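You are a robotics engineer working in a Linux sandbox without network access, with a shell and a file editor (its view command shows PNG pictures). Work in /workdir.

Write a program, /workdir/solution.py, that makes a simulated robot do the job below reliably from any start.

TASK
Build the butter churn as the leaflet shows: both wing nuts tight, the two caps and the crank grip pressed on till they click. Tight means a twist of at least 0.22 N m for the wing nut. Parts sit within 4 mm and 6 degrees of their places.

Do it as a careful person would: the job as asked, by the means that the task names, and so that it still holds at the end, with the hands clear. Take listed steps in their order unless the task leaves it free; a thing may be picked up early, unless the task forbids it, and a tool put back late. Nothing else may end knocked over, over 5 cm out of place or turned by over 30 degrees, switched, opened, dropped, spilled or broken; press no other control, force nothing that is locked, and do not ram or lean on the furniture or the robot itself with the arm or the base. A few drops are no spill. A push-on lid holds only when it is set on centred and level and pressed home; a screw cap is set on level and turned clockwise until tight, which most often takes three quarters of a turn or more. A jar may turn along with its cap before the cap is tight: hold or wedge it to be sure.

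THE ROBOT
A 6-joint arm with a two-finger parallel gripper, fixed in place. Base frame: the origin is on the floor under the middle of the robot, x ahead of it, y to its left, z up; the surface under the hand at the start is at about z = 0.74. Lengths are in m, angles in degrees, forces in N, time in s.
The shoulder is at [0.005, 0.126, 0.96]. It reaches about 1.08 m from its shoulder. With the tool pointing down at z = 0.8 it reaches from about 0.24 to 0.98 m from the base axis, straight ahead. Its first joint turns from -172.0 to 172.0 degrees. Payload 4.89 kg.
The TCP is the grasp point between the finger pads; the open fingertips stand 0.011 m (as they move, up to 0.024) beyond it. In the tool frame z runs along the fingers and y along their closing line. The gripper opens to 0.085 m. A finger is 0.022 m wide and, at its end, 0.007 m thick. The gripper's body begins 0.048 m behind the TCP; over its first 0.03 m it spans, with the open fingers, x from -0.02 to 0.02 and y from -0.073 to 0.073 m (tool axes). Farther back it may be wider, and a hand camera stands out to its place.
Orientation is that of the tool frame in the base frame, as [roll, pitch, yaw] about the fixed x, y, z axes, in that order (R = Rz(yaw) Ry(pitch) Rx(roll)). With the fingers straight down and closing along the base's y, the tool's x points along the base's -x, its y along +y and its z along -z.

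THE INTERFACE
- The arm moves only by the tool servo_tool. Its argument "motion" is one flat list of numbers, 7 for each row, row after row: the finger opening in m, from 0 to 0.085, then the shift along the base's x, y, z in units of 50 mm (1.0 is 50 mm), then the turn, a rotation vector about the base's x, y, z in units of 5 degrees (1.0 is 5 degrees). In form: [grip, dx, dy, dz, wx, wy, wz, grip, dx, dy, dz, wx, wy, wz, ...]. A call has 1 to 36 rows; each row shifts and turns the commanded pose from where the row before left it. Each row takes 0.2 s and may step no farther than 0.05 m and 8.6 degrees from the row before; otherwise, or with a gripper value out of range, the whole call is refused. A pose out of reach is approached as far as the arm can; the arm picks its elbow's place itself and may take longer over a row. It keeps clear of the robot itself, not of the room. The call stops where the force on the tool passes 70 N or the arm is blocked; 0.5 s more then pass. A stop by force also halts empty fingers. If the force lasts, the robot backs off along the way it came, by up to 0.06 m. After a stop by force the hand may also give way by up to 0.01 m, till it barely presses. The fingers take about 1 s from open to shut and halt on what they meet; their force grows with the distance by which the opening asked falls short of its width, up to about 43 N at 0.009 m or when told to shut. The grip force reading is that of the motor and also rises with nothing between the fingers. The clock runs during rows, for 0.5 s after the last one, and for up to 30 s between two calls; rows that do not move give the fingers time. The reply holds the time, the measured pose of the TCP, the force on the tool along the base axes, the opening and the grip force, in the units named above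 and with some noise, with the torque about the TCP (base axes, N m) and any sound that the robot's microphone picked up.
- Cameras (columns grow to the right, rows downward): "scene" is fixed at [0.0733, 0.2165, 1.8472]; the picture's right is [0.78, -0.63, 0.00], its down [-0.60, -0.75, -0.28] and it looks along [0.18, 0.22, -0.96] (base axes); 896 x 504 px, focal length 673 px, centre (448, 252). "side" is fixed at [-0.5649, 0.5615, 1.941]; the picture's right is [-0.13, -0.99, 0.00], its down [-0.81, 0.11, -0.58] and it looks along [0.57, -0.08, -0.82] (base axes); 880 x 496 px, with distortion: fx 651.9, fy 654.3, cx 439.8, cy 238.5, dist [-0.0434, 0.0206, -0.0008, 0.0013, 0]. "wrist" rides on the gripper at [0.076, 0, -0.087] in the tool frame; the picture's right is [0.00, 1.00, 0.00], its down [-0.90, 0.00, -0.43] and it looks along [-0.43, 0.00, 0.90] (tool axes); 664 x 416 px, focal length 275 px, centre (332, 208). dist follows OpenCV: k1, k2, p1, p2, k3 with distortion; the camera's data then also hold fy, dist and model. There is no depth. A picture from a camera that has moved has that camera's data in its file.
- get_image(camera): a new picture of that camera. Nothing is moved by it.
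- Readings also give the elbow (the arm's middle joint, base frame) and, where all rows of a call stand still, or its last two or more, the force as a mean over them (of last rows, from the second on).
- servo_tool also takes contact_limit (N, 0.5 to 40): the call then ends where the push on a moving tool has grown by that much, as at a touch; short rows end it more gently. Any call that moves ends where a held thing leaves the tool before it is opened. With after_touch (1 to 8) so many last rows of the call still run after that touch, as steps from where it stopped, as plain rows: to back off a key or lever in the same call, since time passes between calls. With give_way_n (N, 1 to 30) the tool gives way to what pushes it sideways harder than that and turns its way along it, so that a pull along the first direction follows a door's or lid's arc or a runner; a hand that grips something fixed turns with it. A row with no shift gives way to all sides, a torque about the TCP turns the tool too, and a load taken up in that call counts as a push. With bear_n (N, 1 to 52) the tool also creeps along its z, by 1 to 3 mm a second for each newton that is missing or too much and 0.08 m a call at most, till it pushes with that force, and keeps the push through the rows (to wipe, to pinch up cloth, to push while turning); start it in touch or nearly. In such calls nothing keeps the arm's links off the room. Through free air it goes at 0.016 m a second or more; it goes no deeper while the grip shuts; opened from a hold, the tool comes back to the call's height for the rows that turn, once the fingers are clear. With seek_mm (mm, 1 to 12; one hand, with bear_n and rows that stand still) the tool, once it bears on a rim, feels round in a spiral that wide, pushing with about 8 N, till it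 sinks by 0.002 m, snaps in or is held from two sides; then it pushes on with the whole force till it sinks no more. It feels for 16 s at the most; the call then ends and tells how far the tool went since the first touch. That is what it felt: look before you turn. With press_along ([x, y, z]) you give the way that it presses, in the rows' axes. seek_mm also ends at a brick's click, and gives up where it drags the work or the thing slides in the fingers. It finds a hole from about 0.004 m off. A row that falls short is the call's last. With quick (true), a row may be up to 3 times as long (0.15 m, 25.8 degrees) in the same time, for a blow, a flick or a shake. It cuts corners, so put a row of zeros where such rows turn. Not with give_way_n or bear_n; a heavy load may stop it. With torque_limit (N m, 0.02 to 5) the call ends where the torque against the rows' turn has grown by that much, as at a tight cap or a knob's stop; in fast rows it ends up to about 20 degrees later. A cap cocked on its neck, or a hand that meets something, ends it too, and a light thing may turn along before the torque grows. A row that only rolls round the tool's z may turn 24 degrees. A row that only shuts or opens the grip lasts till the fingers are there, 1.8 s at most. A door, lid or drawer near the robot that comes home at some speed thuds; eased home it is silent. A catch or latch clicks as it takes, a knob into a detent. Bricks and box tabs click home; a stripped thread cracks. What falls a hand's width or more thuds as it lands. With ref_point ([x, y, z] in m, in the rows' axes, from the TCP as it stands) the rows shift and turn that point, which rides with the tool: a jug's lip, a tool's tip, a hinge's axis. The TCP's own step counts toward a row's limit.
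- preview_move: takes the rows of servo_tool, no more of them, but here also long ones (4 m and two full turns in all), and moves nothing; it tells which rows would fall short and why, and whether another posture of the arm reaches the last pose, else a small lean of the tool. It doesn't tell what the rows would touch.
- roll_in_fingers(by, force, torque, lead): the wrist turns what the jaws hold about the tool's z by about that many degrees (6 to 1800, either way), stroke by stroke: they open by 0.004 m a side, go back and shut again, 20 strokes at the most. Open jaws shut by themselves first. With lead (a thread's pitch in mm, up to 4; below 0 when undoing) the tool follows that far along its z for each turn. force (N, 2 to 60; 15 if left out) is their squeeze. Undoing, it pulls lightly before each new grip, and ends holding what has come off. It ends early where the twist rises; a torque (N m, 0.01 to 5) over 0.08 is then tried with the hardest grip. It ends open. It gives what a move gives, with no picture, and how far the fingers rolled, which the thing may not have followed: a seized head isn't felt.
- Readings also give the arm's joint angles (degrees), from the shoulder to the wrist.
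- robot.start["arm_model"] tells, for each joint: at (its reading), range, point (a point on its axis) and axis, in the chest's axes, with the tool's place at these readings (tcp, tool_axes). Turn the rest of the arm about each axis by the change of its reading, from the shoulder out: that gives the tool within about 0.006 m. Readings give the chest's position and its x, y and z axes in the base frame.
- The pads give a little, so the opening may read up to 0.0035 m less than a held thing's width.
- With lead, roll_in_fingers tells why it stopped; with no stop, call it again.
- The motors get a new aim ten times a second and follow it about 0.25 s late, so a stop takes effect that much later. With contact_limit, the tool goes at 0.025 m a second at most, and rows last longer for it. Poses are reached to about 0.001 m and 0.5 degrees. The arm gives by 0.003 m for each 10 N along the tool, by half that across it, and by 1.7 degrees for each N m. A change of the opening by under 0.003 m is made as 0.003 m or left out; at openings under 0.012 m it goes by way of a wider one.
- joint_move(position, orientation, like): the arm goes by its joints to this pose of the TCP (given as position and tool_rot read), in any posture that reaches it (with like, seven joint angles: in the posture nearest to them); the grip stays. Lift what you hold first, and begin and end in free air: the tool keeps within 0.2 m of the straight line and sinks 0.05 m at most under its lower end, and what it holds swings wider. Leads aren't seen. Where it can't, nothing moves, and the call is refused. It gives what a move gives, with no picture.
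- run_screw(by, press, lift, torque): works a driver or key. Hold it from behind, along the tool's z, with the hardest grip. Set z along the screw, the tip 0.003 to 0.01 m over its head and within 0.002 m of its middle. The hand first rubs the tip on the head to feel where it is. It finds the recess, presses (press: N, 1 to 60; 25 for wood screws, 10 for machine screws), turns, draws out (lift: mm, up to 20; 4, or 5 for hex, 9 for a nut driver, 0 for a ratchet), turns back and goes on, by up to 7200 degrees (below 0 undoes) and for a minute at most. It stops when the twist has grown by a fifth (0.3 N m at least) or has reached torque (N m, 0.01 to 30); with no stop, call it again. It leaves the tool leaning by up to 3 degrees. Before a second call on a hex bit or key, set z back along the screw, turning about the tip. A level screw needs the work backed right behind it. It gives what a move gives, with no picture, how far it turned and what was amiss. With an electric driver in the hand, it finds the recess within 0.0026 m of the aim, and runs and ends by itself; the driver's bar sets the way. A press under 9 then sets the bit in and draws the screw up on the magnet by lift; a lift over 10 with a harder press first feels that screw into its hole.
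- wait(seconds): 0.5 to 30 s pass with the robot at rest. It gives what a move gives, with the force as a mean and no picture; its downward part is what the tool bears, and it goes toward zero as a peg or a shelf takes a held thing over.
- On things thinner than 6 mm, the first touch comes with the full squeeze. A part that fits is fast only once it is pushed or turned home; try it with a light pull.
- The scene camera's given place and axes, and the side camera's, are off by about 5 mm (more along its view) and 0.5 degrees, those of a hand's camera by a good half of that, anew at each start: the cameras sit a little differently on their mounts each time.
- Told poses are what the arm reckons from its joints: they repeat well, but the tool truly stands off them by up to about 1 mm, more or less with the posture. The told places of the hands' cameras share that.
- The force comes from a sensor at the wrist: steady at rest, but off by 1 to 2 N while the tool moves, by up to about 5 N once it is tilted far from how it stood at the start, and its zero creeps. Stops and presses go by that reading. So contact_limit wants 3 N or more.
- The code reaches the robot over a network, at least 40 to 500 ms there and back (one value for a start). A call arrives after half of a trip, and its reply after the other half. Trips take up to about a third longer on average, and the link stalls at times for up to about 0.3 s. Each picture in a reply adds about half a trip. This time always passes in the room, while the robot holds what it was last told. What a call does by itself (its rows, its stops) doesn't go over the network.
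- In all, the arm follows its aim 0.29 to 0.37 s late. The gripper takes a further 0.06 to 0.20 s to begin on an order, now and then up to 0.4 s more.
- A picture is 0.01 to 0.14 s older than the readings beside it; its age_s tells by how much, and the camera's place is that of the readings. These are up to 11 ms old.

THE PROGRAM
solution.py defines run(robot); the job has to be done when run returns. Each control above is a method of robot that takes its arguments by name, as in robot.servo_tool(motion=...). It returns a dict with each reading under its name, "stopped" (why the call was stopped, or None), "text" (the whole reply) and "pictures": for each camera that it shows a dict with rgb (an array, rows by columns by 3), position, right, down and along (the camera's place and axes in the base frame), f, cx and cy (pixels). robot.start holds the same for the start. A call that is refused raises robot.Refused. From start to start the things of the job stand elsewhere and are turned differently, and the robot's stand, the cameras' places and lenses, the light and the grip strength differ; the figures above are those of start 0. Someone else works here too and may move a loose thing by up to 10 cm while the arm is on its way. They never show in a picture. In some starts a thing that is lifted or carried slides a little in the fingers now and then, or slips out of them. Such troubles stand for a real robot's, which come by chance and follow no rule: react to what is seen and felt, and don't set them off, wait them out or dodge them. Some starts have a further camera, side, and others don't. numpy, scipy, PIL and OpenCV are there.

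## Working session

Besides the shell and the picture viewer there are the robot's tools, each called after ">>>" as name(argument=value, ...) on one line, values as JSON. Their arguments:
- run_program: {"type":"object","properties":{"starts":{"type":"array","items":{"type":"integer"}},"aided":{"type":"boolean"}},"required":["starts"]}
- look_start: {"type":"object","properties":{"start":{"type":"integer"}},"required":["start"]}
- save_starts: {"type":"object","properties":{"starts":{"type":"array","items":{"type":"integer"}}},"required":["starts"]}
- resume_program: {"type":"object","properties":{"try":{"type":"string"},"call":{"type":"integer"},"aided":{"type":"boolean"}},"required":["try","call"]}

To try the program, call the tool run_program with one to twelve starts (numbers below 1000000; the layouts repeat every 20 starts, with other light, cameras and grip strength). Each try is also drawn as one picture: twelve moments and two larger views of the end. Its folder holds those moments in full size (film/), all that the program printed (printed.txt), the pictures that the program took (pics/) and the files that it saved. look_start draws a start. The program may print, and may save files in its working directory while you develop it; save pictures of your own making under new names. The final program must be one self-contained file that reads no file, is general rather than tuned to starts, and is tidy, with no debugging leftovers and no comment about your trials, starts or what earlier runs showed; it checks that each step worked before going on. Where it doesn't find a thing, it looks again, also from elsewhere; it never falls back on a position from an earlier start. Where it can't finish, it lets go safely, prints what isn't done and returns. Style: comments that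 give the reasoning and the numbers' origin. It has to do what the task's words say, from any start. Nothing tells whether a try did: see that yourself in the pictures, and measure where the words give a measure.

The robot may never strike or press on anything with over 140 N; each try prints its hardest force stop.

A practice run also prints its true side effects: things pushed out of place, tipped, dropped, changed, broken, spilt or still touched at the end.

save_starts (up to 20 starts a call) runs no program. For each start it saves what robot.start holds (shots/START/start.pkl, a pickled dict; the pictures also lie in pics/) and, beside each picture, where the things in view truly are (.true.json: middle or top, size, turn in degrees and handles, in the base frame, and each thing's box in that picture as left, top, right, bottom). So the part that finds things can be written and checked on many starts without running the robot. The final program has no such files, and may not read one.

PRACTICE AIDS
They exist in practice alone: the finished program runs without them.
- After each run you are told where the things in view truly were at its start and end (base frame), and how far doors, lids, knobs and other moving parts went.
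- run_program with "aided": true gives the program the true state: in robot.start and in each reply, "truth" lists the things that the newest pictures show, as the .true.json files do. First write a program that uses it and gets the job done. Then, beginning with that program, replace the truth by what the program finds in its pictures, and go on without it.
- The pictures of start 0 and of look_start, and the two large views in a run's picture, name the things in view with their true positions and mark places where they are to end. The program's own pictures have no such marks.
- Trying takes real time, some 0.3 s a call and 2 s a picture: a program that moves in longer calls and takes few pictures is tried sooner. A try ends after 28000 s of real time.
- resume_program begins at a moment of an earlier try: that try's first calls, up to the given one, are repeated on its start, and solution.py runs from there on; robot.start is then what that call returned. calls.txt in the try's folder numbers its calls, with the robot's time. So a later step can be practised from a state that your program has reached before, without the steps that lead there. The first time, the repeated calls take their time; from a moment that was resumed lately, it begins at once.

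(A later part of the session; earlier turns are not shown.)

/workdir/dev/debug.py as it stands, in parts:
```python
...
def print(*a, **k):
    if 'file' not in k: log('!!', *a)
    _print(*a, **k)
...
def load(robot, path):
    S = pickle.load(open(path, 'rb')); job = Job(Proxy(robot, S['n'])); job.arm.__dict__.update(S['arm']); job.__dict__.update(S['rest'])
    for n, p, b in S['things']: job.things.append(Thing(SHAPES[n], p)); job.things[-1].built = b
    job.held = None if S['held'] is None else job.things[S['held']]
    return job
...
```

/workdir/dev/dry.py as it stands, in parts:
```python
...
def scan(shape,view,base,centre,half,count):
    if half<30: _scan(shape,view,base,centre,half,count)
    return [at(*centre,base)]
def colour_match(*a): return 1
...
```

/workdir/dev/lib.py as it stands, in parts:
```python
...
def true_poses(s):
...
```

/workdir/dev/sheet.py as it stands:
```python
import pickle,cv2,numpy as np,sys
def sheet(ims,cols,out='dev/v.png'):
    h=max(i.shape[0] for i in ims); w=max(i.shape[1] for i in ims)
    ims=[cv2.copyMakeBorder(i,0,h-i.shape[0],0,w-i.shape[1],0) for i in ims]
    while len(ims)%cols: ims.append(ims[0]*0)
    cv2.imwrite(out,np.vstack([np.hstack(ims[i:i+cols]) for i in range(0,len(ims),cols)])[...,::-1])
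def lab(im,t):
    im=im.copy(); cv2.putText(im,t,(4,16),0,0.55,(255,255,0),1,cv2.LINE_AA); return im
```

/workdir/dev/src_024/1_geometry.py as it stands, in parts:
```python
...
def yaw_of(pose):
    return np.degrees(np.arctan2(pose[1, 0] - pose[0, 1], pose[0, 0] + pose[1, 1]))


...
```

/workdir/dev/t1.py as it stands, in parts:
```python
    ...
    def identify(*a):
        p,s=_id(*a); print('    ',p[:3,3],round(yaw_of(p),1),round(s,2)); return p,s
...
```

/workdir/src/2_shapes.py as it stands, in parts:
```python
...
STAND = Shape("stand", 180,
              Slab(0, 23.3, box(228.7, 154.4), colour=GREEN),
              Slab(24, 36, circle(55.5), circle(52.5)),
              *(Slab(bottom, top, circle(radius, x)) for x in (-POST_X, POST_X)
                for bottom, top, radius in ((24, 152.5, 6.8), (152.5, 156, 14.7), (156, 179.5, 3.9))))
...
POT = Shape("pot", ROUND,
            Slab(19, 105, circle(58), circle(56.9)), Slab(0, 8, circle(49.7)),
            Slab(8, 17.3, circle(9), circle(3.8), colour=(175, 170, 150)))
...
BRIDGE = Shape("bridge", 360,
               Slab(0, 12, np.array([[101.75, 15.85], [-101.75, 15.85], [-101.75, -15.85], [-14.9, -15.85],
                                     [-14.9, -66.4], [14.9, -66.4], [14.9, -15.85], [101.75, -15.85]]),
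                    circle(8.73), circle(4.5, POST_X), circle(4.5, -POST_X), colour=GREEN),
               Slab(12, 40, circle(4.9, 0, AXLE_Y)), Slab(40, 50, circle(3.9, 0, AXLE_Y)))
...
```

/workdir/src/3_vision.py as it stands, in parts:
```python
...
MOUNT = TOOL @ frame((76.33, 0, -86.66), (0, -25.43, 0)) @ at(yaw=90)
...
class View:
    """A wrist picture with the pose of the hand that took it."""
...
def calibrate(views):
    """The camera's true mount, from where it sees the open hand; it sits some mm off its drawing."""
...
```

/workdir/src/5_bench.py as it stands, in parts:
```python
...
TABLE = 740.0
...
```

```bash
cd /workdir; cat src/2_shapes.py
```

```text
# ------------------------------------------------------------------------------------------ shapes

def circle(radius, x=0.0, y=0.0):
    return np.array([x, y]) + radius * towards(np.arange(0, 360, 360 / 72)).T


def box(width, length, x=0.0, y=0.0):
    return np.array([x, y]) + np.array([[1, 1], [-1, 1], [-1, -1], [1, -1]]) * [width / 2, length / 2]


def diamond(side):
    return side / np.sqrt(2) * towards(np.arange(0, 360, 90)).T


def star(count, flank, root=()):
    """Outline of `count` teeth, one on the x axis. `flank`: (radius, width) of a tooth, root to tip."""
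    tooth = [(r, -w / 2) for r, w in flank] + [(r, w / 2) for r, w in flank[::-1]] + list(root)
    tooth = np.c_[tooth, np.zeros(len(tooth))]
    return np.vstack([apply(at(yaw=360 * i / count), tooth)[:, :2] for i in range(count)])


class Slab:
    """An upright prism from `bottom` to `top`, with a counter-clockwise outline and through holes."""
    CELL = 0.25     # of the map of distances to the outline; finer than a pixel at the closest view
    MARGIN = 12.0   # of that map round the outline

    def __init__(self, bottom, top, outline, *holes, colour=None):
        self.bottom, self.top, self.colour = bottom, top, colour
        self.loops = [outline] + [hole[::-1] for hole in holes]
        self.corner = outline.min(0) - self.MARGIN
        columns, rows = ((np.ptp(outline, axis=0) + 2 * self.MARGIN) / self.CELL).astype(int)
        solid = np.zeros((rows, columns), np.uint8)
        cv2.fillPoly(solid, [np.int32((loop - self.corner) / self.CELL * 16) for loop in self.loops], 1, shift=4)
        self.distances = self.CELL * (cv2.distanceTransform(1 - solid, cv2.DIST_L2, 5)
                                      - cv2.distanceTransform(solid, cv2.DIST_L2, 5))
        self.rim, self.tangents = (np.vstack(part) for part in zip(*map(self._sample, self.loops)))

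    def moved(self, pose):
        outline, *holes = (apply(pose, np.c_[loop, np.zeros(len(loop))])[:, :2] for loop in self.loops)
        return Slab(self.bottom + pose[2, 3], self.top + pose[2, 3], outline, *(hole[::-1] for hole in holes),
                    colour=self.colour)

    @staticmethod
    def _sample(loop):
        """Evenly spread points of a loop (1.2 mm apart, fewer on long loops) and its direction there."""
        sides = np.roll(loop, -1, 0) - loop
        lengths = norm(sides, axis=1)
        ends = np.cumsum(lengths)
        count = int(np.clip(ends[-1] / 1.2, 16, 200 if len(loop) < 100 else 400))
        along = (np.arange(count) + 0.5) * ends[-1] / count
        side = np.searchsorted(ends, along)
        tangents = sides[side] / lengths[side, None]
        return loop[side] + tangents * (along - ends[side] + lengths[side])[:, None], tangents

    def distance(self, points):
        """How far points lie outside the cross-section (negative inside), at most about MARGIN."""
        cell = np.rint((points[..., :2] - self.corner) / self.CELL).astype(int)
        rows, columns = self.distances.shape
        return self.distances[np.clip(cell[..., 1], 0, rows - 1), np.clip(cell[..., 0], 0, columns - 1)]

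    def edges(self, eye):
        """Points, directions and weights of the edges that face `eye`."""
        flat = np.c_[self.tangents, np.zeros(len(self.rim))]
        outward = np.c_[flat[:, 1], -flat[:, 0]]
        facing = np.sum(outward * (eye[:2] - self.rim), 1) > 0
        # Contact shadows blur a lower rim, so it counts for less.
        found = [(np.c_[self.rim, np.full(len(flat), self.top)], flat, 1.0),
                 (np.c_[self.rim, np.full(len(flat), self.bottom)][facing], flat[facing], 0.4)]
        count = min(int((self.top - self.bottom - 1) / 1.5), 40)
        heights = np.linspace(self.bottom, self.top, count + 2)[1:-1]
        # Upright edges show where the outline turns away from the eye; on teeth they are too crowded.
        outline = self.loops[0]
        sides = np.roll(outline, -1, 0) - outline
        facing = np.sum(np.c_[sides[:, 1], -sides[:, 0]] * (eye[:2] - outline), 1) > 0
        turning = outline[facing != np.roll(facing, 1)]
        if len(turning) <= 4:
            found += [(np.c_[np.tile(xy, (count, 1)), heights], np.tile([0, 0, 1.0], (count, 1)), 1.0)
                      for xy in turning]
        return [(points, directions, np.full(len(points), weight)) for points, directions, weight in found]

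    def hides(self, points, eye, slack):
        """Which points are hidden from `eye` by this slab, grown by `slack`."""
        rise = eye[2] - points[:, 2]
        enter = np.clip((self.bottom - slack - points[:, 2]) / rise, 0, 1)
        leave = np.clip((self.top + slack - points[:, 2]) / rise, 0, 1)
        hidden = np.zeros(len(points), bool)
        near = leave > enter
        if near.any():
            rays = (eye - points[near])[:, :2]
            longest = (norm(rays, axis=1) * (leave - enter)[near]).max()
            steps = np.linspace(0, 1, int(longest / np.clip(-self.distances.min(), 0.7, 3)) + 2)
            share = enter[near, None] + (leave - enter)[near, None] * steps
            hidden[near] = self.distance(points[near, None, :2] + share[..., None] * rays[:, None]).min(1) < slack
        return hidden


class Shape:
    """A part, its origin in the middle of its underside. It looks the same after a turn by `period`."""

    def __init__(self, name, period, *slabs):
        self.name, self.period, self.slabs = name, period, slabs
        self.height = max(slab.top for slab in slabs)
        self.radius = max(norm(slab.loops[0], axis=1).max() for slab in slabs)

    def hides(self, points, eye, slack):
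        return np.any([slab.hides(points, eye, slack) for slab in self.slabs], 0)

    def edges(self, eye):
        """Points, directions and weights of the edges that can be seen from `eye`."""
        points, directions, weights = (np.concatenate(part) for part in
                                       zip(*(edge for slab in self.slabs for edge in slab.edges(eye))))
        seen = ~self.hides(points, eye, -0.4)   # shrunk, or an edge would be hidden by its own slab
        return points[seen], directions[seen], weights[seen]

    def clearance(self, points):
        """How far points stay from the part, at most about Slab.MARGIN."""
        return np.min([np.maximum(slab.distance(points), points[:, 2] - slab.top) for slab in self.slabs], 0)


# Sizes as measured with the wrist camera; colours (RGB) as it sees the top faces in neutral light.
GREEN, WOOD, BRASS, CREAM = (70, 97, 78), (178, 152, 110), (180, 150, 72), (208, 210, 187)
RED, BLACK, STEEL, YELLOW, BROWN = (163, 65, 55), (49, 50, 49), (160, 165, 162), (198, 165, 60), (104, 73, 53)
ROUND = 0.0          # the period of a part that looks the same at any turn
POST_X = 85.0        # the stand's posts, and the bridge's end holes, from the middle
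AXLE_Y = -52.5       # the crank wheel's axle on the bridge
CRANK_Y = -25.9      # the crank pin on the wheel

STAND = Shape("stand", 180,
              Slab(0, 23.3, box(228.7, 154.4), colour=GREEN),
              Slab(24, 36, circle(55.5), circle(52.5)),
              *(Slab(bottom, top, circle(radius, x)) for x in (-POST_X, POST_X)
                for bottom, top, radius in ((24, 152.5, 6.8), (152.5, 156, 14.7), (156, 179.5, 3.9))))
SEAT = Shape("rubber seat", ROUND, Slab(0, 5, circle(50.1), circle(35.7), colour=BLACK))
POT = Shape("pot", ROUND,
            Slab(19, 105, circle(58), circle(56.9)), Slab(0, 8, circle(49.7)),
            Slab(8, 17.3, circle(9), circle(3.8), colour=(175, 170, 150)))
SHAFT = Shape("shaft", 90,
              Slab(0, 18, circle(3.5)), Slab(18, 21.2, circle(8.55), colour=(185, 190, 187)),
              Slab(21.2, 164, diamond(8)), Slab(164, 170.7, circle(3.9)), Slab(170.7, 173, circle(2.3)))
DASHER = Shape("dasher", 180,
               Slab(0, 11.5, star(6, [(11.7, 5.3), (35.5, 5.3)]), circle(8), colour=WOOD),
               Slab(0, 20, circle(12), diamond(8), colour=WOOD))
SPACER = Shape("spacer", ROUND, Slab(0, 20, circle(10.85), circle(5.8), colour=(97, 77, 64)))
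LID = Shape("splash lid", ROUND,
            Slab(6, 9, circle(60), circle(8), colour=CREAM),
            Slab(0, 21.3, circle(13.4), circle(6.9)))
BRIDGE = Shape("bridge", 360,
               Slab(0, 12, np.array([[101.75, 15.85], [-101.75, 15.85], [-101.75, -15.85], [-14.9, -15.85],
                                     [-14.9, -66.4], [14.9, -66.4], [14.9, -15.85], [101.75, -15.85]]),
                    circle(8.73), circle(4.5, POST_X), circle(4.5, -POST_X), colour=GREEN),
               Slab(12, 40, circle(4.9, 0, AXLE_Y)), Slab(40, 50, circle(3.9, 0, AXLE_Y)))
WASHER = Shape("thrust washer", ROUND, Slab(0, 4, circle(13), circle(5.2), colour=CREAM))
BUSH = Shape("flanged bush", ROUND,
             Slab(0, 8, circle(7.9), circle(5.9)), Slab(8, 12, circle(11.65), circle(5.9), colour=BRASS))
NUT = Shape("wing nut", 180,
            Slab(0, 11, circle(8.2), circle(3.9), colour=STEEL),
            Slab(4, 17.6, box(9, 3.6, 11.8)), Slab(4, 17.6, box(9, 3.6, -11.8)))
GEAR = Shape("small gear", 90,
             Slab(0, 12, star(12, [(11.7, 4.3), (14.4, 3.7), (17.2, 1.6)]), circle(7), colour=BRASS),
             Slab(12, 23.6, circle(9.7), diamond(8.13), colour=BRASS))
WHEEL = Shape("crank wheel", 360,
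              Slab(0, 12, star(30, [(34.1, 4.1), (36, 4.0), (39.6, 1.9)]), circle(7), colour=RED),
              Slab(12, 23.7, circle(12.45), circle(4.95), colour=RED),
              Slab(12, 34.3, circle(3.6, 0, CRANK_Y)))
AXLE_CAP = Shape("black cap", ROUND, Slab(0, 12.7, circle(10.8), colour=BLACK), Slab(12.7, 15, circle(8.9), colour=BLACK))
SHAFT_CAP = Shape("yellow cap", ROUND, Slab(0, 12.7, circle(8.45), colour=YELLOW), Slab(12.7, 15, circle(6.5), colour=YELLOW))
GRIP = Shape("crank grip", ROUND, Slab(0, 40, circle(9.3), colour=BROWN), Slab(40, 42.3, circle(7.4), colour=BROWN))
```

```bash
cd /workdir; cat src/3_vision.py
```

```text
# ------------------------------------------------------------------------------------------ vision

TOOL = frame(turn=(0, 180, 0))   # the tool frame in the hand frame
OPEN = 85.0

# The wrist camera in the hand frame, by its drawing; its axes are the picture's right, down and along.
MOUNT = TOOL @ frame((76.33, 0, -86.66), (0, -25.43, 0)) @ at(yaw=90)

# Straight stretches of the fully open hand's outline as this camera sees it, in the tool frame (the
# -y finger; the other is its mirror image). Measured once from the gripper's pictures.
HAND_OUTLINE = np.array([
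    [[-11.18, -42.82, 6.05], [-11.17, -42.76, -24.79]], [[11.15, -48.00, 7.07], [10.99, -42.67, 6.98]],
    [[6.78, -42.31, 9.77], [-4.19, -42.42, 10.03]], [[16.67, -30.80, -47.96], [16.68, -24.24, -55.63]],
    [[10.19, -14.32, -48.92], [10.18, -8.79, -48.92]], [[12.00, -72.96, -48.76], [11.93, -73.98, -41.30]],
    [[7.35, -65.65, -33.60], [7.30, -61.41, -31.96]], [[7.01, -56.03, -22.05], [7.04, -56.02, -12.91]],
    [[10.17, -6.60, -49.27], [10.14, -1.29, -50.67]]])


def finger_length(opening):
    """How far the fingertips stand below the TCP: they swing on links as the hand shuts."""
    return float(np.interp(opening, [0, 20, 30, 45, 60, 85], [23.8, 23.9, 23.3, 21.7, 18.9, 11.0]))


def hand_blocks(opening):
    """The pads, the links behind them and the palm as boxes (low corner, high corner) in the hand frame."""
    tip, half = -finger_length(opening), opening / 2
    blocks = [((-20, -45, 48), (20, 45, 80))]
    for low, high in (((-11, half, tip), (11, half + 7.5, tip + 38)),
                      ((-11, half + 3, tip + 19), (11, half + 15, tip + 38)),
                      ((-14, half, tip + 38), (14, half + 31, 60))):
        blocks += [(low, high), ((low[0], -high[1], low[2]), (high[0], -low[1], high[2]))]
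    return np.array(blocks, float)


def sample(image, pixels):
    """The image's values at any array of pixel positions."""
    flat = pixels.reshape(-1, pixels.shape[-2], 2).astype(np.float32)
    values = cv2.remap(image, flat, None, cv2.INTER_LINEAR, borderMode=cv2.BORDER_REPLICATE)
    return values.reshape(*pixels.shape[:-1], -1)


class View:
    """A wrist picture with the pose of the hand that took it."""

    def __init__(self, picture, hand, mount, opening):
        self.image = cv2.GaussianBlur(picture["rgb"].astype(np.float32), (0, 0), 0.7)
        self.focal = picture["f"]
        self.centre = np.array([picture["cx"], picture["cy"]]) - 0.5
        self.hand, self.mount, self.opening = hand, mount, opening
        self.free = np.zeros(self.image.shape[:2], np.uint8)
        self.free[3:-3, 3:-3] = 1
        for low, high in hand_blocks(opening):
            self.cover(apply(hand, np.stack(np.meshgrid(*np.c_[low - 0.7, high + 0.7]), -1).reshape(-1, 3)))

    def cover(self, corners):
        """Marks what lies behind a body with these corners as not shown."""
        cv2.fillConvexPoly(self.free, cv2.convexHull(np.int32(self.project(corners))), 0)

    @property
    def camera(self):
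        return self.hand @ self.mount

    @property
    def eye(self):
        return self.camera[:3, 3]

    def project(self, points):
        local = apply(inv(self.camera), points)
        return local[..., :2] / np.maximum(local[..., 2:], 1.0) * self.focal + self.centre

    def shows(self, pixels):
        """Which pixels lie in the picture and are not covered by the hand."""
        rows, columns = self.free.shape
        pixels = np.rint(pixels).astype(int)
        return self.free[np.clip(pixels[..., 1], 0, rows - 1), np.clip(pixels[..., 0], 0, columns - 1)] > 0

    def normals(self, points, directions):
        """Pixels of edge points, and the unit normals of their edges in the picture."""
        pixels = self.project(points)
        along = self.project(points + 0.1 * directions) - pixels
        along /= norm(along, axis=1, keepdims=True) + 1e-9
        return pixels, np.c_[along[:, 1], -along[:, 0]]

    def find_edges(self, pixels, normals, reach):
        """Offset and strength of the strongest edge within about `reach` pixels along each normal."""
        steps = np.arange(-reach - 1, reach + 1.01, 0.5)
        line = pixels[:, None] + normals[:, None] * steps[:, None]
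        beside = np.c_[-normals[:, 1], normals[:, 0]][:, None] * 0.7
        profile = sum(sample(self.image, line + k * beside) for k in (-1, 0, 1)) / 3
        slope = norm(profile[:, 2:] - profile[:, :-2], axis=2)
        before, here, after, steps = slope[:, :-2], slope[:, 1:-1], slope[:, 2:], steps[2:-2]
        peaks = here * (here >= before) * (here >= after)
        best = np.arange(len(pixels)), np.argmax(peaks * np.exp(-0.5 * (steps / (0.8 * reach)) ** 2), 1)
        bend = np.minimum(before[best] - 2 * here[best] + after[best], -1e-6)
        return steps[best[1]] + np.clip(0.25 * (before[best] - after[best]) / bend, -0.5, 0.5), peaks[best]


def visible_edges(shape, pose, view, others):
    """The shape's edges (points, directions, weights; base frame) that the view shows past `others`."""
    points, directions, weights = shape.edges(apply(inv(pose), view.eye))
    points, directions = apply(pose, points), directions @ pose[:3, :3].T
    seen = view.shows(view.project(points))
    for other in others:
        if norm(other.pose[:2, 3] - pose[:2, 3]) < other.shape.radius + shape.radius + 150 and seen.any():
            into = inv(other.pose)
            seen[seen] = ~other.shape.hides(apply(into, points[seen]), apply(into, view.eye), 0.3)
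    return points[seen], directions[seen], weights[seen]


def fit(shape, pose, views, spread, others=(), pivot=None, reaches=(5, 3, 2, 2)):
    """Moves `pose` until the shape's edges lie on those in the views.

    `spread` is how far it is thought to be off: along and about the axes of `pivot` (by default its own).
    Returns the pose and the share of the model's edges that the pictures confirm.
    """
    pivot = pose if pivot is None else pivot
    local, step, share = inv(pivot) @ pose, np.zeros(6), 0.0
    prior = 1 / (np.array(spread, float) + 1e-4) ** 2

    def posed(step):
        return pivot @ frame(step[:3], step[3:]) @ local

    for reach in reaches:
        pose, rows = posed(step), []
        for view in views:
            points, directions, weights = visible_edges(shape, pose, view, others)
            if len(points):
                pixels, normals = view.normals(points, directions)
                offsets, strengths = view.find_edges(pixels, normals, reach)
                own = apply(inv(pose), points)
                slopes = [np.sum((view.project(apply(posed(step + 0.01 * axis), own)) - pixels) * normals, 1) / 0.01
                          for axis in np.eye(6)]
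                rows.append(np.c_[np.transpose(slopes), offsets, strengths, weights])
        if not rows:
            return pose, 0.0
        rows = np.vstack(rows)
        slopes, (offsets, strengths, weights) = rows[:, :6], rows[:, 6:].T
        # Picture grain makes slopes of up to 3 grey levels a pixel; from 20 on an edge is as good as any.
        trust = weights * np.clip((strengths - 2) / 18, 0, 1)
        change = np.zeros(6)
        for width in np.geomspace(reach, max(0.3, reach / 8), 5):
            # An edge is good to 0.25 pixel, but neighbours err alike: hence 0.7 pixel for each point.
            weighted = slopes.T * trust / (1 + ((offsets - slopes @ change) / width) ** 2) / 0.7 ** 2
            change = np.linalg.solve(weighted @ slopes + np.diag(prior), weighted @ offsets - prior * step)
        step = step + change
        confirmed = np.clip((strengths - 2) / 4, 0, 1) * np.exp(-0.5 * ((offsets - slopes @ change) / 0.6) ** 2)
        share = np.sum(weights * confirmed) / (np.sum(weights) + 5)
    return posed(step), share


def calibrate(views):
    """The camera's true mount, from where it sees the open hand; it sits some mm off its drawing."""
    # Most views show the light table behind the dark hand, so a high percentile gives a clean outline.
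    grey = np.percentile([view.image.mean(2) for view in views], 70, axis=0).astype(np.float32)
    ends = apply(TOOL, np.vstack([HAND_OUTLINE, HAND_OUTLINE[:, ::-1] * [1, -1, 1]]))
    points = (ends[:, :1] + (ends[:, 1:] - ends[:, :1]) * np.linspace(0, 1, 10)[:, None]).reshape(-1, 3)
    directions = np.repeat(ends[:, 1] - ends[:, 0], 10, 0) / 10
    probe = copy(views[0])
    probe.hand = np.eye(4)
    # Unknown are the mount's shift and turn, and how far blur shifts a dark-to-light edge, in pixels.
    prior = 1 / np.array([1.7, 1.7, 3.6, 0.2, 0.2, 0.2, 0.3]) ** 2

    def seen_with(step):
        probe.mount = MOUNT @ frame(step[:3], step[3:6])
        return probe.normals(points, directions)

    def rises(pixels, normals, span):
        return np.maximum(sample(grey, pixels + normals * span / 2) - sample(grey, pixels - normals * span / 2), 0)[..., 0]

    def refine(step):
        for reach in (6, 4, 3, 2, 2):
            pixels, normals = seen_with(step)
            slopes = np.c_[np.transpose([np.sum((seen_with(step + 0.01 * axis)[0] - pixels) * normals, 1) / 0.01
                                         for axis in np.eye(7)[:6]]), np.ones(len(points))]
            steps = np.arange(-reach, reach + 0.01, 0.25)
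            rise = rises(pixels[:, None] + normals[:, None] * steps[:, None], normals[:, None], 1)
            peak = steps[np.argmax(rise * np.exp(-0.5 * (steps / reach) ** 2), 1)]
            around = rise ** 2 * (abs(steps - peak[:, None]) <= 1.5)
            offsets = around @ steps / (around.sum(1) + 1e-9) - step[6]
            trust = np.clip(rise.max(1) / 8, 0, 1) * np.all(abs(pixels - probe.centre) < probe.centre - 4, 1)
            change = np.zeros(7)
            for width in np.geomspace(reach, max(0.2, reach / 8), 6):
                weighted = slopes.T * trust / (1 + ((offsets - slopes @ change) / width) ** 2) / 0.25 ** 2
                change = np.linalg.solve(weighted @ slopes + np.diag(prior), weighted @ offsets - prior * step)
            step = step + change
        return trust @ np.exp(-0.5 * ((offsets - slopes @ change) / 0.3) ** 2), step

    # A mm is 4 pixels on the hand's near parts, more than a fit can bridge. So a grid of shifts comes first.
    shifts = np.stack(np.meshgrid(*(np.arange(-most, most + 0.1, 1.2) for most in (7.2, 7.2, 13.2, 0, 0, 0, 0))), -1).reshape(-1, 7)
    contrast = [np.minimum(rises(*seen_with(shift), 8), 25).sum() for shift in shifts]
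    _, step = max((refine(shift) for shift in shifts[np.argsort(contrast)[-8:]]), key=lambda result: result[0])
    return MOUNT @ frame(step[:3], step[3:6])


def likeness(colours, colour):
    """0 to 1: how well colours match a given one. Lamps change brightness far more than they change hue."""
    ratio = np.log((colours + 10) / (np.array(colour, np.float32) + 10))
    brightness = ratio.mean(-1, keepdims=True)
    return np.exp(-0.5 * ((brightness[..., 0] / 0.5) ** 2 + (norm(ratio - brightness, axis=-1) / 0.2) ** 2))


def colour_match(shape, pose, views):
    """How well the shape's top faces have their colours, in the view where they match best."""
    matches = []
    for view in views:
        eye, found = apply(inv(pose), view.eye), []
        for slab in (slab for slab in shape.slabs if slab.colour):
            inward = np.c_[-slab.tangents[:, 1], slab.tangents[:, 0]] * min(-0.8 * slab.distances.min(), 3)
            points = np.c_[slab.rim + inward, np.full(len(inward), slab.top)]
            pixels = view.project(apply(pose, points[~shape.hides(points, eye, -0.4)]))
            found += list(likeness(sample(view.image, pixels), slab.colour)[view.shows(pixels)]) if len(pixels) else []
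        matches += [np.median(found)] if found else []
    return max(matches, default=0.0) if any(slab.colour for slab in shape.slabs) else 1.0


def grain(image):
    """The direction of an image's edges as (cos, sin) of twice its angle, fading where they are faint."""
    image = cv2.GaussianBlur(image, (0, 0), 0.6).reshape(*image.shape[:2], -1)
    down, right = np.gradient(image, axis=(0, 1))
    scale = np.sum(right ** 2 + down ** 2, 2) + 5.0 ** 2
    return np.sum(right ** 2 - down ** 2, 2) / scale, np.sum(2 * right * down, 2) / scale


def scan(shape, view, base, centre, half, count):
    """The likeliest poses of the shape standing at height `base`, within `half` of `centre` in x and y.

    The picture is redrawn as seen from straight above, once for each slab's height, and matched against
    the slabs' outlines and colours at every place and turn.
    """
    pixel = (view.eye[2] - base) / view.focal
    cell = max(pixel, min(shape.radius / 14, 3.0))
    reach = int(shape.radius / cell) + 3
    line = np.arange(-int(half / cell) - reach, int(half / cell) + reach + 1) * cell
    grid = np.stack(np.meshgrid(centre[0] + line, centre[1] + line, [0.0]), -1)[:, :, 0]
    patch = np.stack(np.meshgrid(*[np.arange(-reach, reach + 1) * cell] * 2, [0.0]), -1)[:, :, 0]
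    image = cv2.GaussianBlur(view.image, (0, 0), 0.4 * cell / pixel)
    layers = []
    for slab in shape.slabs:
        if base + slab.top < view.eye[2] - 40:
            pixels = view.project(grid + [0, 0, base + slab.top])
            colours, shown = sample(image, pixels), view.shows(pixels).astype(np.float32)
            layers.append((slab, [part * shown for part in grain(colours)],
                           slab.colour and likeness(colours, slab.colour) * shown))

    def match(field, template):
        return cv2.filter2D(field, -1, np.float32(template), borderType=cv2.BORDER_CONSTANT)

    turns = max(1, int(np.ceil(np.radians(shape.period) * shape.radius / (3 * cell))))
    scores = []
    for yaw in np.arange(turns) * shape.period / turns:
        own = apply(at(yaw=-yaw), patch)
        edges, edge_total, tint, tint_total = 0, 0, 0, 0
        for slab, directions, tints in layers:
            inside = np.clip(0.5 - slab.distance(own) / cell, 0, 1)
            bare = np.all([other.distance(own) > -1 for other in shape.slabs if other.top > slab.top], 0)
            for field, template in zip(directions, grain(np.float32(20 * inside))):
                edges, edge_total = edges + match(field, template * bare), edge_total + np.sum((template * bare) ** 2)
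            if slab.colour:
                tint, tint_total = tint + match(tints, inside * bare), tint_total + np.sum(inside * bare)
        scores.append(edges / edge_total * (tint / tint_total if tint_total else 1))
    best, poses = np.max(scores, 0), []
    for _ in range(count):
        row, column = np.unravel_index(np.argmax(best), best.shape)
        turn = np.argmax([score[row, column] for score in scores])
        poses.append(at(*grid[row, column, :2], base, turn * shape.period / turns))
        best[norm(grid - grid[row, column], axis=2) < min(shape.radius, 25)] = -1
    return poses
```

```bash
cd /workdir; cat dev/debug.py dev/full.py dev/t1.py dev/lib.py dev/show.py dev/ed.py; cat runs/027_start15/log.txt | head -80
```

```text
# ======================================================================= development hooks only
import pickle, os, time, traceback, sys
np.set_printoptions(precision=2, suppress=True, linewidth=170)
SHAPES = {s.name: s for s in [STAND, *KIT]}
LOG = open('log.txt', 'w'); CROPS = []; VIEWS = []
import builtins
def log(*a): builtins.print(*a, file=LOG, flush=True)
def six(T): return np.r_[T[:3, 3], turn_of(inv(level(T)) @ T)[:2], yaw_of(T)]
class Proxy:
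    def __init__(s, r, n): s.r, s.n, s.start, s.Refused = r, n, r.start, r.Refused
    def __getattr__(s, name):
        def f(**k):
            s.n += 1; r = getattr(s.r, name)(**k)
            lim = {a: b for a, b in k.items() if a != 'motion'}
            if name != 'get_image':
                extra = [l.replace('the force on the tool changed by as much as was asked; the commanded pose now lies on the row\'s line, as far along as the tool got', 'TOUCH') for l in r['text'].split('\n') if l.split(':')[0] not in KNOWN]
                m = [l for l in r['text'].split('\n') if l.startswith('mean force')]
                if lim and lim!={'contact_limit':8} or extra or r['stopped'] or VERBOSE: log(f'   #{s.n}', name[:5], lim, np.array(r['position']) * 1000, 'yaw', round(wrap(r['tool_rot'][2] + 180), 1), 'F', m[0][12:] if m else r['ft_force'], 'T', r['ft_torque'], 'w', round(r['gripper_width'] * 1000, 1), r['gripper_force'], extra or '')
            return r
        return f
KNOWN = {'stops so far', 'mean force', 'clock', 'position', 'tool_rot', 'ft_force', 'ft_torque', 'gripper_width', 'gripper_force', 'joint angles', 'elbow', "joints allow a turn about the tool's z of", 'chest position', 'chest axes'}
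VERBOSE = False
def logged(inner):
    def f(shape, pose, views, spread, others=(), **k):
        out, share = inner(shape, pose, views, spread, others, **k)
        fr = sys._getframe(1); who = fr.f_code.co_name
        if who == '<genexpr>': who = 'proud'
        if who == 'measure': who = fr.f_back.f_code.co_name
        if who not in ('identify', 'best_fit', '<listcomp>', '<lambda>', 'true_turn'):
            pose = pose[0] if isinstance(pose, list) else pose
            v = views[-1]; ref = inv(v.hand) if who == 'check_hold' else np.eye(4); d = six(ref @ out) - six(ref @ pose); d[5] = wrap(d[5])
            log(f'  {len(CROPS)} {who} {shape.name} v{[getattr(x, "n", -1) for x in views]} {share:.2f}', six(ref @ out), 'd', d)
            CROPS.append((v.n, shape.name, out, [(o.shape.name, o.pose.copy()) for o in others], share, pose))
        return out, share
    return f
fit = logged(fit); best_fit = logged(best_fit)
_feel = Arm.feel
def feel(self, goal, *a):
    short = _feel(self, goal, *a); log(f'   short {sys._getframe(1).f_code.co_name} {short:.1f}', (self.pose - goal)[:2, 3]); return short
Arm.feel = feel
_print = builtins.print
def print(*a, **k):
    if 'file' not in k: log('!!', *a)
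    _print(*a, **k)
_look = Arm.look
def look(self):
    r = self.robot; got = []
    class Tap:
        def get_image(s, **k): got.append(r.get_image(**k)); return got[0]
    self.robot = Tap()
    try: v = _look(self)
    finally: self.robot = r
    v.n = len(VIEWS); VIEWS.append((got[0]['pictures']['wrist'], v.hand, v.opening)); return v
Arm.look = look
def save(job, tag):
    a = job.arm
    pickle.dump(dict(n=a.robot.n, things=[(t.shape.name, t.pose, t.built) for t in job.things], held=job.things.index(job.held) if job.held else None,
                     rest={k: v for k, v in job.__dict__.items() if k not in ('arm', 'things', 'held', 'placed')}, arm={k: v for k, v in a.__dict__.items() if k != 'robot'}), open(f'state_{tag}.pkl', 'wb'))
    log(f'== {tag} call {a.robot.n} real {time.time() - T0:.0f} sim', a.text.split('\n')[0], 'clicks', a.clicks)
def load(robot, path):
    S = pickle.load(open(path, 'rb')); job = Job(Proxy(robot, S['n'])); job.arm.__dict__.update(S['arm']); job.__dict__.update(S['rest'])
    for n, p, b in S['things']: job.things.append(Thing(SHAPES[n], p)); job.things[-1].built = b
    job.held = None if S['held'] is None else job.things[S['held']]
    return job
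T0 = time.time()
def finish(job):
    pickle.dump((VIEWS, CROPS, job.arm.mount), open('views.pkl', 'wb'))

_carry = Job.carry_out
def carry(self, step):
    save(self, str(STEPS.index(step))); log('#####', step.shape.name); _carry(self, step)
Job.carry_out = carry
JOBS = []
_init = Job.__init__
def init(self, robot): _init(self, robot); JOBS.append(self)
Job.__init__ = init
_run = run
def guarded(f):
    try: f()
    except Exception: traceback.print_exc(file=LOG); builtins.print(traceback.format_exc()[-300:])
    save(JOBS[-1], 'end'); finish(JOBS[-1])
def run(robot): guarded(lambda: _run(Proxy(robot, 0)))
def resume(robot, folder, first, last=17):
    job = load(robot, f'/workdir/runs/{folder}/state_{first}.pkl')
    def f():
        for step in STEPS[first:last]: job.carry_out(step)
        job.withdraw()
    guarded(f)
exec(open('lib.py').read())
SH={s.name:s for s in [STAND,*KIT]}
def state(run,tag):
    S=pickle.load(open(f'/workdir/runs/{run}/state_{tag}.pkl','rb')); j=Job.__new__(Job); j.__dict__.update(S['rest']); j.things=[]
    for n,p,b in S['things']: j.things.append(Thing(SH[n],p)); j.things[-1].built=b
    j.held=None; j.blocked_headings=[]
    V,C,mount=pickle.load(open(f'/workdir/runs/{run}/views.pkl','rb'))
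    return j,(lambda n:View(V[n][0],V[n][1],mount,V[n][2])),C
if __name__=='__main__':
  for run,tag,vs,hold in (('024_start8',7,(67,68),BRIDGE),('024_start12',11,(97,98),NUT),('024_start11',12,None,GEAR)):
    j,view,C=state(run,tag)
    if vs is None: n=[c[0] for c in C if c[1]=='shaft' and c[4]<.35][0]; vs=(n+1,n+2)
    c=[c for c in C if c[1]==hold.name and c[0]==vs[0]-1][0]; in_hand=inv(view(c[0]).hand)@c[2]
    held=[t for t in j.things if t.shape is hold and not t.built][0]; j.things.remove(held)
    class A:
        it=iter(range(vs[0],vs[0]+20))
        def look(s): v=view(next(s.it)); s.pose=v.hand; print('  view',v.hand[:3,3]); return v
    j.arm=A(); j.travel=lambda g:None; j.held=held; j.in_hand=in_hand
    t=time.time(); _id=identify
    def identify(*a):
        p,s=_id(*a); print('    ',p[:3,3],round(yaw_of(p),1),round(s,2)); return p,s
    j.find_stand_again(); identify=_id; p=j.built(STAND).pose; print(run,p[:3,3],yaw_of(p),round(time.time()-t))
import sys,glob,pickle,time,json; sys.path.insert(0,'/workdir/dev')
for _f in sorted(glob.glob('/workdir/src/[0-9]_*.py')): exec(compile(open(_f).read(),_f,'exec'))
from sheet import sheet,lab
from tab import truth
np.set_printoptions(precision=2,suppress=True,linewidth=170)
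def handpose(c,r):
    T=np.eye(4); T[:3,:3]=Rotation.from_matrix(np.array([c['right'],c['down'],c['along']]).T@MOUNT[:3,:3].T).as_matrix(); T[:3,3]=np.array(r['position'])*1000; return T
def survey(s):
    pics=pickle.load(open(f'/workdir/runs/010_start{s}/pics.pkl','rb'))[0]
    vs=[View(c,handpose(c,r),MOUNT,85) for c,r,_ in pics]
    m=calibrate(vs)
    return [View(c,handpose(c,r),m,85) for c,r,_ in pics]
def crop(v,items,size=300,pad=8,gamma=.7,text=''):
    """items: list of (shape,pose,others)"""
    uv=[v.project(visible_edges(sh,p,v,o)[0]) for sh,p,o in items]
    a=np.vstack(uv) if sum(map(len,uv)) else np.array([[0,0],[663,415.]])
    lo=np.clip(a.min(0)-pad,0,[640,400]).astype(int); hi=np.clip(a.max(0)+pad,lo+10,[664,416]).astype(int); s=size/max(hi-lo)
    im=cv2.resize((255*(np.clip(v.image[lo[1]:hi[1],lo[0]:hi[0]],0,255)/255)**gamma).astype(np.uint8),None,fx=s,fy=s,interpolation=cv2.INTER_CUBIC)
    for k,u in enumerate(uv):
        for q in (u-lo+.5)*s-.5: cv2.circle(im,(int(q[0]*16),int(q[1]*16)),10,[(0,255,255),(255,0,255),(255,255,0)][k%3],-1,cv2.LINE_AA,4)
    return lab(im,text)
KIND={'churn stand':STAND,'rubber seat':SEAT,'churn pot':POT,'square shaft':SHAFT,'wooden dasher':DASHER,'wooden spacer':SPACER,'splash lid':LID,'churn bridge':BRIDGE,'flanged bush':BUSH,'small gear':GEAR,'thrust washer':WASHER,'crank wheel':WHEEL,'wing nut':NUT,'shaft cap':SHAFT_CAP}
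def true_poses(s):
    out=[]
    for t in truth(s%20):
        sh=KIND[t['name']]; T=at(t['centre'][0]*1000,t['centre'][1]*1000,t['foot_top_z'][0]*1000,t['yaw'])
        if sh is BRIDGE: T=T@at(0,25.3)
        if sh is WHEEL: out+=[(AXLE_CAP,T@at(-30.6,119.3),0),(GRIP,T@at(27.4,119.4),0)]
        out.append((sh,T,t['tilt']))
    return out
"""show.py RUN a-b|a,b,c [size] : crops of logged fits;  show.py RUN v1,v2 : whole views"""
from lib import *
SH={s.name:s for s in [STAND,*KIT]}
run=glob.glob(f'/workdir/runs/{sys.argv[1]}*')[0]; V,C,mount=pickle.load(open(run+'/views.pkl','rb'))
view=lambda n:View(V[n][0],V[n][1],mount,V[n][2])
if __name__=='__main__':
    ims=[]; size=int(sys.argv[3]) if len(sys.argv)>3 else 260
    for a in sys.argv[2].split(','):
        if a[0]=='v': ims.append(lab(V[int(a[1:])][0]['rgb'],a)); continue
        for i in range(int(a.split('-')[0]),min(int(a.split('-')[-1])+1,len(C))):
            n,name,pose,oth,share,_=C[i]; ims.append(crop(view(n),[(SH[name],pose,[Thing(SH[k],p) for k,p in oth])],size,text=f'{i} {share:.2f}'))
    sheet(ims,max(1,min(len(ims),1330//max(i.shape[1] for i in ims))),'/workdir/dev/v.png')
def sub(f,a,b,n=1):
    p='/workdir/src/'+f if '/' not in f else f
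    import glob; p=glob.glob(p+'*')[0]; s=open(p).read(); assert s.count(a)>=1,(f,a); assert n==0 or s.count(a)==n,(f,a,s.count(a)); open(p,'w').write(s.replace(a,b))
def between(f,a,b,new):
    import glob; p=glob.glob('/workdir/src/'+f+'*')[0]; s=open(p).read(); i=s.index(a); j=s.index(b,i+1) if b else len(s); open(p,'w').write(s[:i]+new+s[j:])
== 0 call 21 real 380 sim clock: 39.2 clicks 0
##### rubber seat
  0 find rubber seat v[10] 0.78 [284.75 833.48 751.84  -0.     0.     0.  ] d [ 0.2  -0.01 -0.31 -0.   -0.   -0.  ]
  1 pick rubber seat v[10, 11] 0.72 [284.74 833.45 751.49  -0.    -0.    -0.  ] d [-0.01 -0.03 -0.35  0.   -0.   -0.  ]
  2 pick rubber seat v[11] 0.64 [284.7  833.38 751.48  -0.    -0.    -0.  ] d [-0.04 -0.07 -0.01 -0.   -0.   -0.  ]
   #28 servo {'contact_limit': 6} [321.8 812.  776.8] yaw 59.9 F [0.2, -0.3, 0.1] T [0.03, 0.04, 0.01] w 30.4 0.0 
   short pick -0.1 [-0.09  0.  ]
  3 check_hold rubber seat v[12] 0.56 [ -0.04  42.41 -25.32   0.75  -0.17 -59.9 ] d [-0.09 -0.49  0.08  0.58 -0.07 -0.  ]
  4 check_hold rubber seat v[12] 0.54 [ -0.04  42.41 -25.35   0.83  -0.16 -59.88] d [-0.1  -0.49  0.06  0.66 -0.06  0.02]
  5 check_hold rubber seat v[13] 0.62 [  0.02  42.44 -25.4    0.22  -0.08 -59.9 ] d [ 0.06  0.03 -0.07 -0.53  0.09  0.  ]
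  6 check_hold rubber seat v[13] 0.62 [ -0.    42.42 -25.39   0.13  -0.05 -59.9 ] d [ 0.04  0.01 -0.06 -0.62  0.12  0.  ]
  7 line_up stand v[13] 0.68 [355.21 588.21 739.75  -0.    -0.   -34.82] d [-0.43  0.07  0.62  0.   -0.   -0.01]
  8 check_hold rubber seat v[14] 0.63 [  0.01  42.4  -25.37  -0.16   0.01 -59.9 ] d [-0.02 -0.05  0.02 -0.39  0.09  0.  ]
  9 check_hold rubber seat v[14] 0.63 [ -0.03  42.38 -25.33  -0.23   0.01 -59.9 ] d [-0.05 -0.06  0.07 -0.45  0.1   0.  ]
  10 line_up stand v[14] 0.56 [355.34 588.08 739.77  -0.    -0.   -34.87] d [ 0.13 -0.14  0.02  0.    0.   -0.05]
   #38 servo {'contact_limit': 5} [334.2 551.3 800.2] yaw -29.9 F [0.7, -0.6, -0.1] T [0.06, 0.11, 0.01] w 15.3 32.2 
   short lower -0.1 [ 0.1 -0.1]
  11 confirm rubber seat v[15, 16] 0.65 [354.81 587.29 763.74  -0.01   0.08 -89.8 ] d [-0.53 -0.78 -0.03 -0.01  0.08 -0.  ]
== 1 call 43 real 437 sim clock: 120.2 clicks 0
##### pot
  12 find pot v[17] 0.66 [182.98 947.11 744.59   0.    -0.    -0.  ] d [ 0.08 -0.43  0.22  0.   -0.    0.  ]
!! The pot: the arm fell short of its aim.
  13 find pot v[18] 0.65 [182.97 947.02 744.51   0.    -0.    -0.  ] d [-0.01 -0.09 -0.08  0.   -0.   -0.  ]
!! The pot: the arm fell short of its aim.
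  14 find pot v[19] 0.67 [182.98 946.91 744.48   0.    -0.    -0.  ] d [ 0.01 -0.11 -0.03  0.   -0.   -0.  ]
!! The pot: the arm fell short of its aim.
  15 find pot v[20] 0.66 [183.25 947.05 744.45   0.    -0.    -0.  ] d [ 0.27  0.14 -0.03  0.   -0.    0.  ]
!! The pot: the arm fell short of its aim.
  16 find pot v[21] 0.67 [182.86 947.04 744.43   0.    -0.    -0.  ] d [-0.39 -0.01 -0.02  0.   -0.   -0.  ]
!! The pot: the arm fell short of its aim.
!! Given up: the pot could not be built in. Not built in: pot, shaft, dasher, spacer, dasher, splash lid, bridge, thrust washer, flanged bush, wing nut, wing nut, small gear, crank wheel, black cap, yellow cap, crank grip.
== end call 79 real 468 sim clock: 172.7 clicks 0
```

```bash
cd /workdir; cat runs/027_start17/log.txt | head -60; ls runs/027_start17 runs/027_start17/pics | head -60
```

```text
!! Given up: the stand is nowhere to be seen. Not built in: rubber seat, pot, shaft, dasher, spacer, dasher, splash lid, bridge, thrust washer, flanged bush, wing nut, wing nut, small gear, crank wheel, black cap, yellow cap, crank grip.
== end call 42 real 512 sim clock: 193.2 clicks 0
runs/027_start17:
calls.txt
film
film.png
log.txt
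pics
printed.txt
solution.py
state_end.pkl
views.pkl

runs/027_start17/pics:
000_scene.json
000_scene.png
000_side.json
000_side.png
000_wrist.json
000_wrist.png
004_wrist.json
004_wrist.png
006_wrist.json
006_wrist.png
009_wrist.json
009_wrist.png
012_wrist.json
012_wrist.png
015_wrist.json
015_wrist.png
018_wrist.json
018_wrist.png
021_wrist.json
021_wrist.png
024_wrist.json
024_wrist.png
027_wrist.json
027_wrist.png
030_wrist.json
030_wrist.png
033_wrist.json
033_wrist.png
036_wrist.json
036_wrist.png
039_wrist.json
039_wrist.png
042_wrist.json
042_wrist.png
045_wrist.json
045_wrist.png
048_wrist.json
048_wrist.png
051_wrist.json
051_wrist.png
054_wrist.json
054_wrist.png
057_wrist.json
057_wrist.png
060_wrist.json
060_wrist.png
```

```bash
cd /workdir/dev; python show.py 027_start17 v0,v1,v2,v3; cat > t2.py <<'EOF'
from lib import *
run=sys.argv[1]
V,C,mount=pickle.load(open(f'/workdir/runs/{run}/views.pkl','rb'))
vs=[View(v[0],v[1],MOUNT,v[2]) for v in V]
print(calibrate(vs[:12])[:3,3]-MOUNT[:3,3])
for n in (2,3,4,6):
  views=vs[:n]
  for view in views[-2:]:
    for pose in scan(STAND,view,TABLE,view.hand[:2,3],230,4)[:2]:
        middle=pose[:3,3]
        p,s=identify(STAND,pose,views,())
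        print(n,pose[:3,3],round(yaw_of(pose)),'->',p[:3,3],round(yaw_of(p),1),round(s,2),round(colour_match(STAND,p,views),2))
EOF
python t2.py 027_start17
```

```text
[-4.51  1.06  5.71]
2 [426.8 492.5 740. ] 136 -> [429.41 493.09 734.2 ] 136.1 0.62 0.9
2 [411.8 471.5 740. ] 132 -> [412.29 475.29 738.93] 132.5 0.16 0.8
2 [430.4 490.2 740. ] 136 -> [429.41 493.09 734.19] 136.1 0.62 0.9
2 [412.4 472.2 740. ] 132 -> [413.68 475.79 739.12] 131.2 0.19 0.82
3 [430.4 490.2 740. ] 136 -> [429.18 493.78 733.01] 135.8 0.53 0.9
3 [412.4 472.2 740. ] 132 -> [412.21 475.61 740.  ] 132.5 0.16 0.8
3 [423.9 494.1 740. ] 136 -> [429.18 493.78 733.01] 135.8 0.53 0.9
3 [447.9 473.1 740. ] 136 -> [448.64 473.98 735.09] 135.9 0.19 0.85
4 [423.9 494.1 740. ] 136 -> [429.08 493.91 733.16] 135.7 0.54 0.93
4 [447.9 473.1 740. ] 136 -> [448.64 473.98 735.09] 135.9 0.19 0.86
4 [425.4 489.5 740. ] 136 -> [429.08 493.91 733.17] 135.7 0.54 0.93
4 [404.4 474.5 740. ] 132 -> [410.38 475.19 741.34] 133.2 0.17 0.89
6 [428.6 486.5 740. ] 136 -> [429.48 493.42 732.55] 136.1 0.52 0.93
6 [410.6 468.5 740. ] 136 -> [411.41 473.67 736.99] 135.7 0.16 0.88
6 [433.2 485.8 740. ] 136 -> [429.49 493.42 732.55] 136.1 0.52 0.93
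6 [472.2 482.8 740. ] 48 -> [471.74 484.29 738.09] 46.7 0.16 0.87
```

View /workdir/dev/v.png

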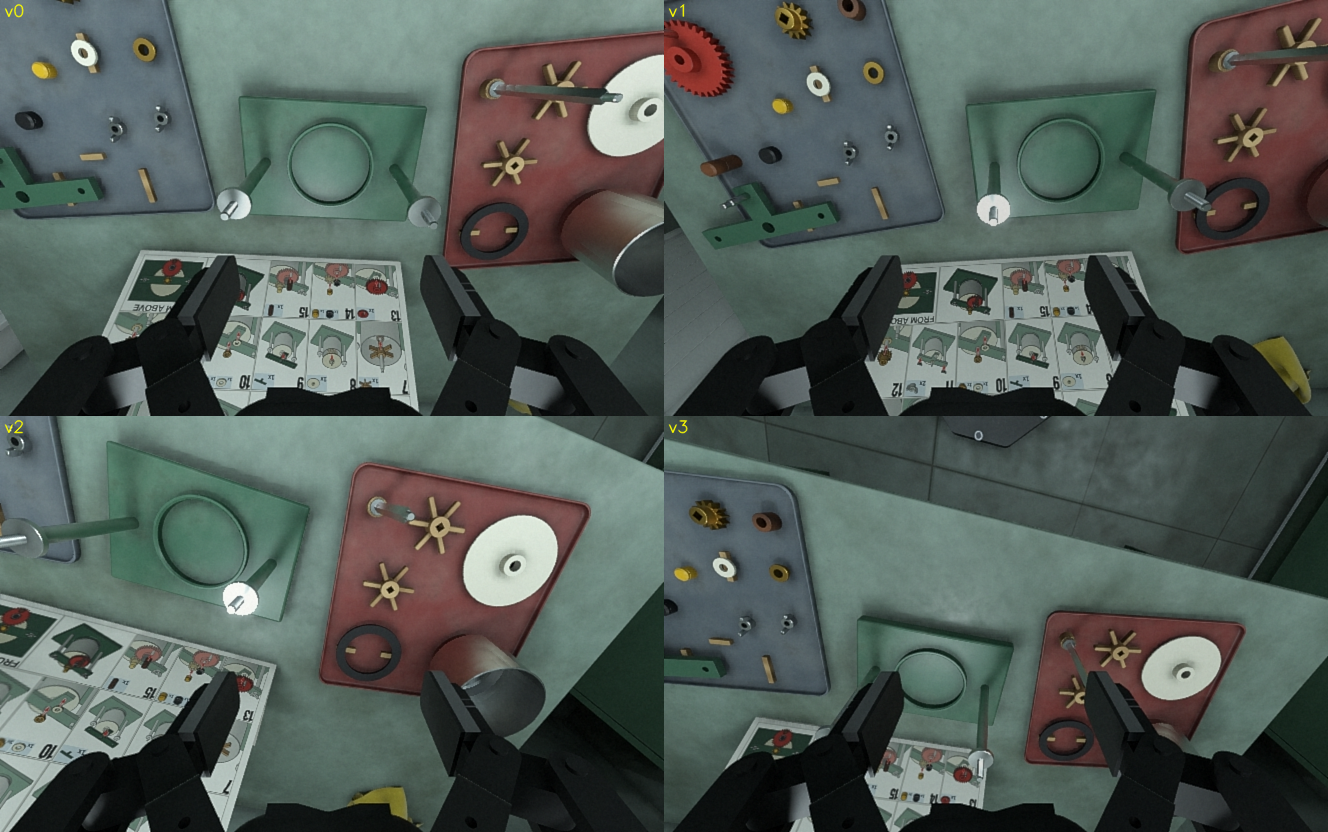

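```bash
cd /workdir/dev; cat > t3.py <<'EOF'
from lib import *
for s in range(20):
    P=true_poses(s); st=[p for sh,p,_ in P if sh is STAND][0]
    d=sorted([(norm(p[:2,3]-[60,0]),sh.name) for sh,p,_ in P])[::-1]
    n=sorted([(norm(p[:2,3]),sh.name) for sh,p,_ in P])
    pot=[p for sh,p,_ in P if sh is POT][0]; br=[p for sh,p,_ in P if sh is BRIDGE][0]
    print(s,st[:2,3].round(),round(yaw_of(st)),'far',[(round(a),b[:6]) for a,b in d[:3]],'near',[(round(a),b[:6]) for a,b in n[:2]],'pot',(inv(st)@pot)[:2,3].round(),round(norm(pot[:2,3])),'br',(inv(st)@br)[:3,3].round(),round(yaw_of(inv(st)@br)))
EOF
python t3.py
```

```text
Traceback (most recent call last):
  File "/workdir/dev/t3.py", line 3, in <module>
    P=true_poses(s); st=[p for sh,p,_ in P if sh is STAND][0]
                        ~~~~~~~~~~~~~~~~~~~~~~~~~~~~~~~~~~^^^
IndexError: list index out of range
```

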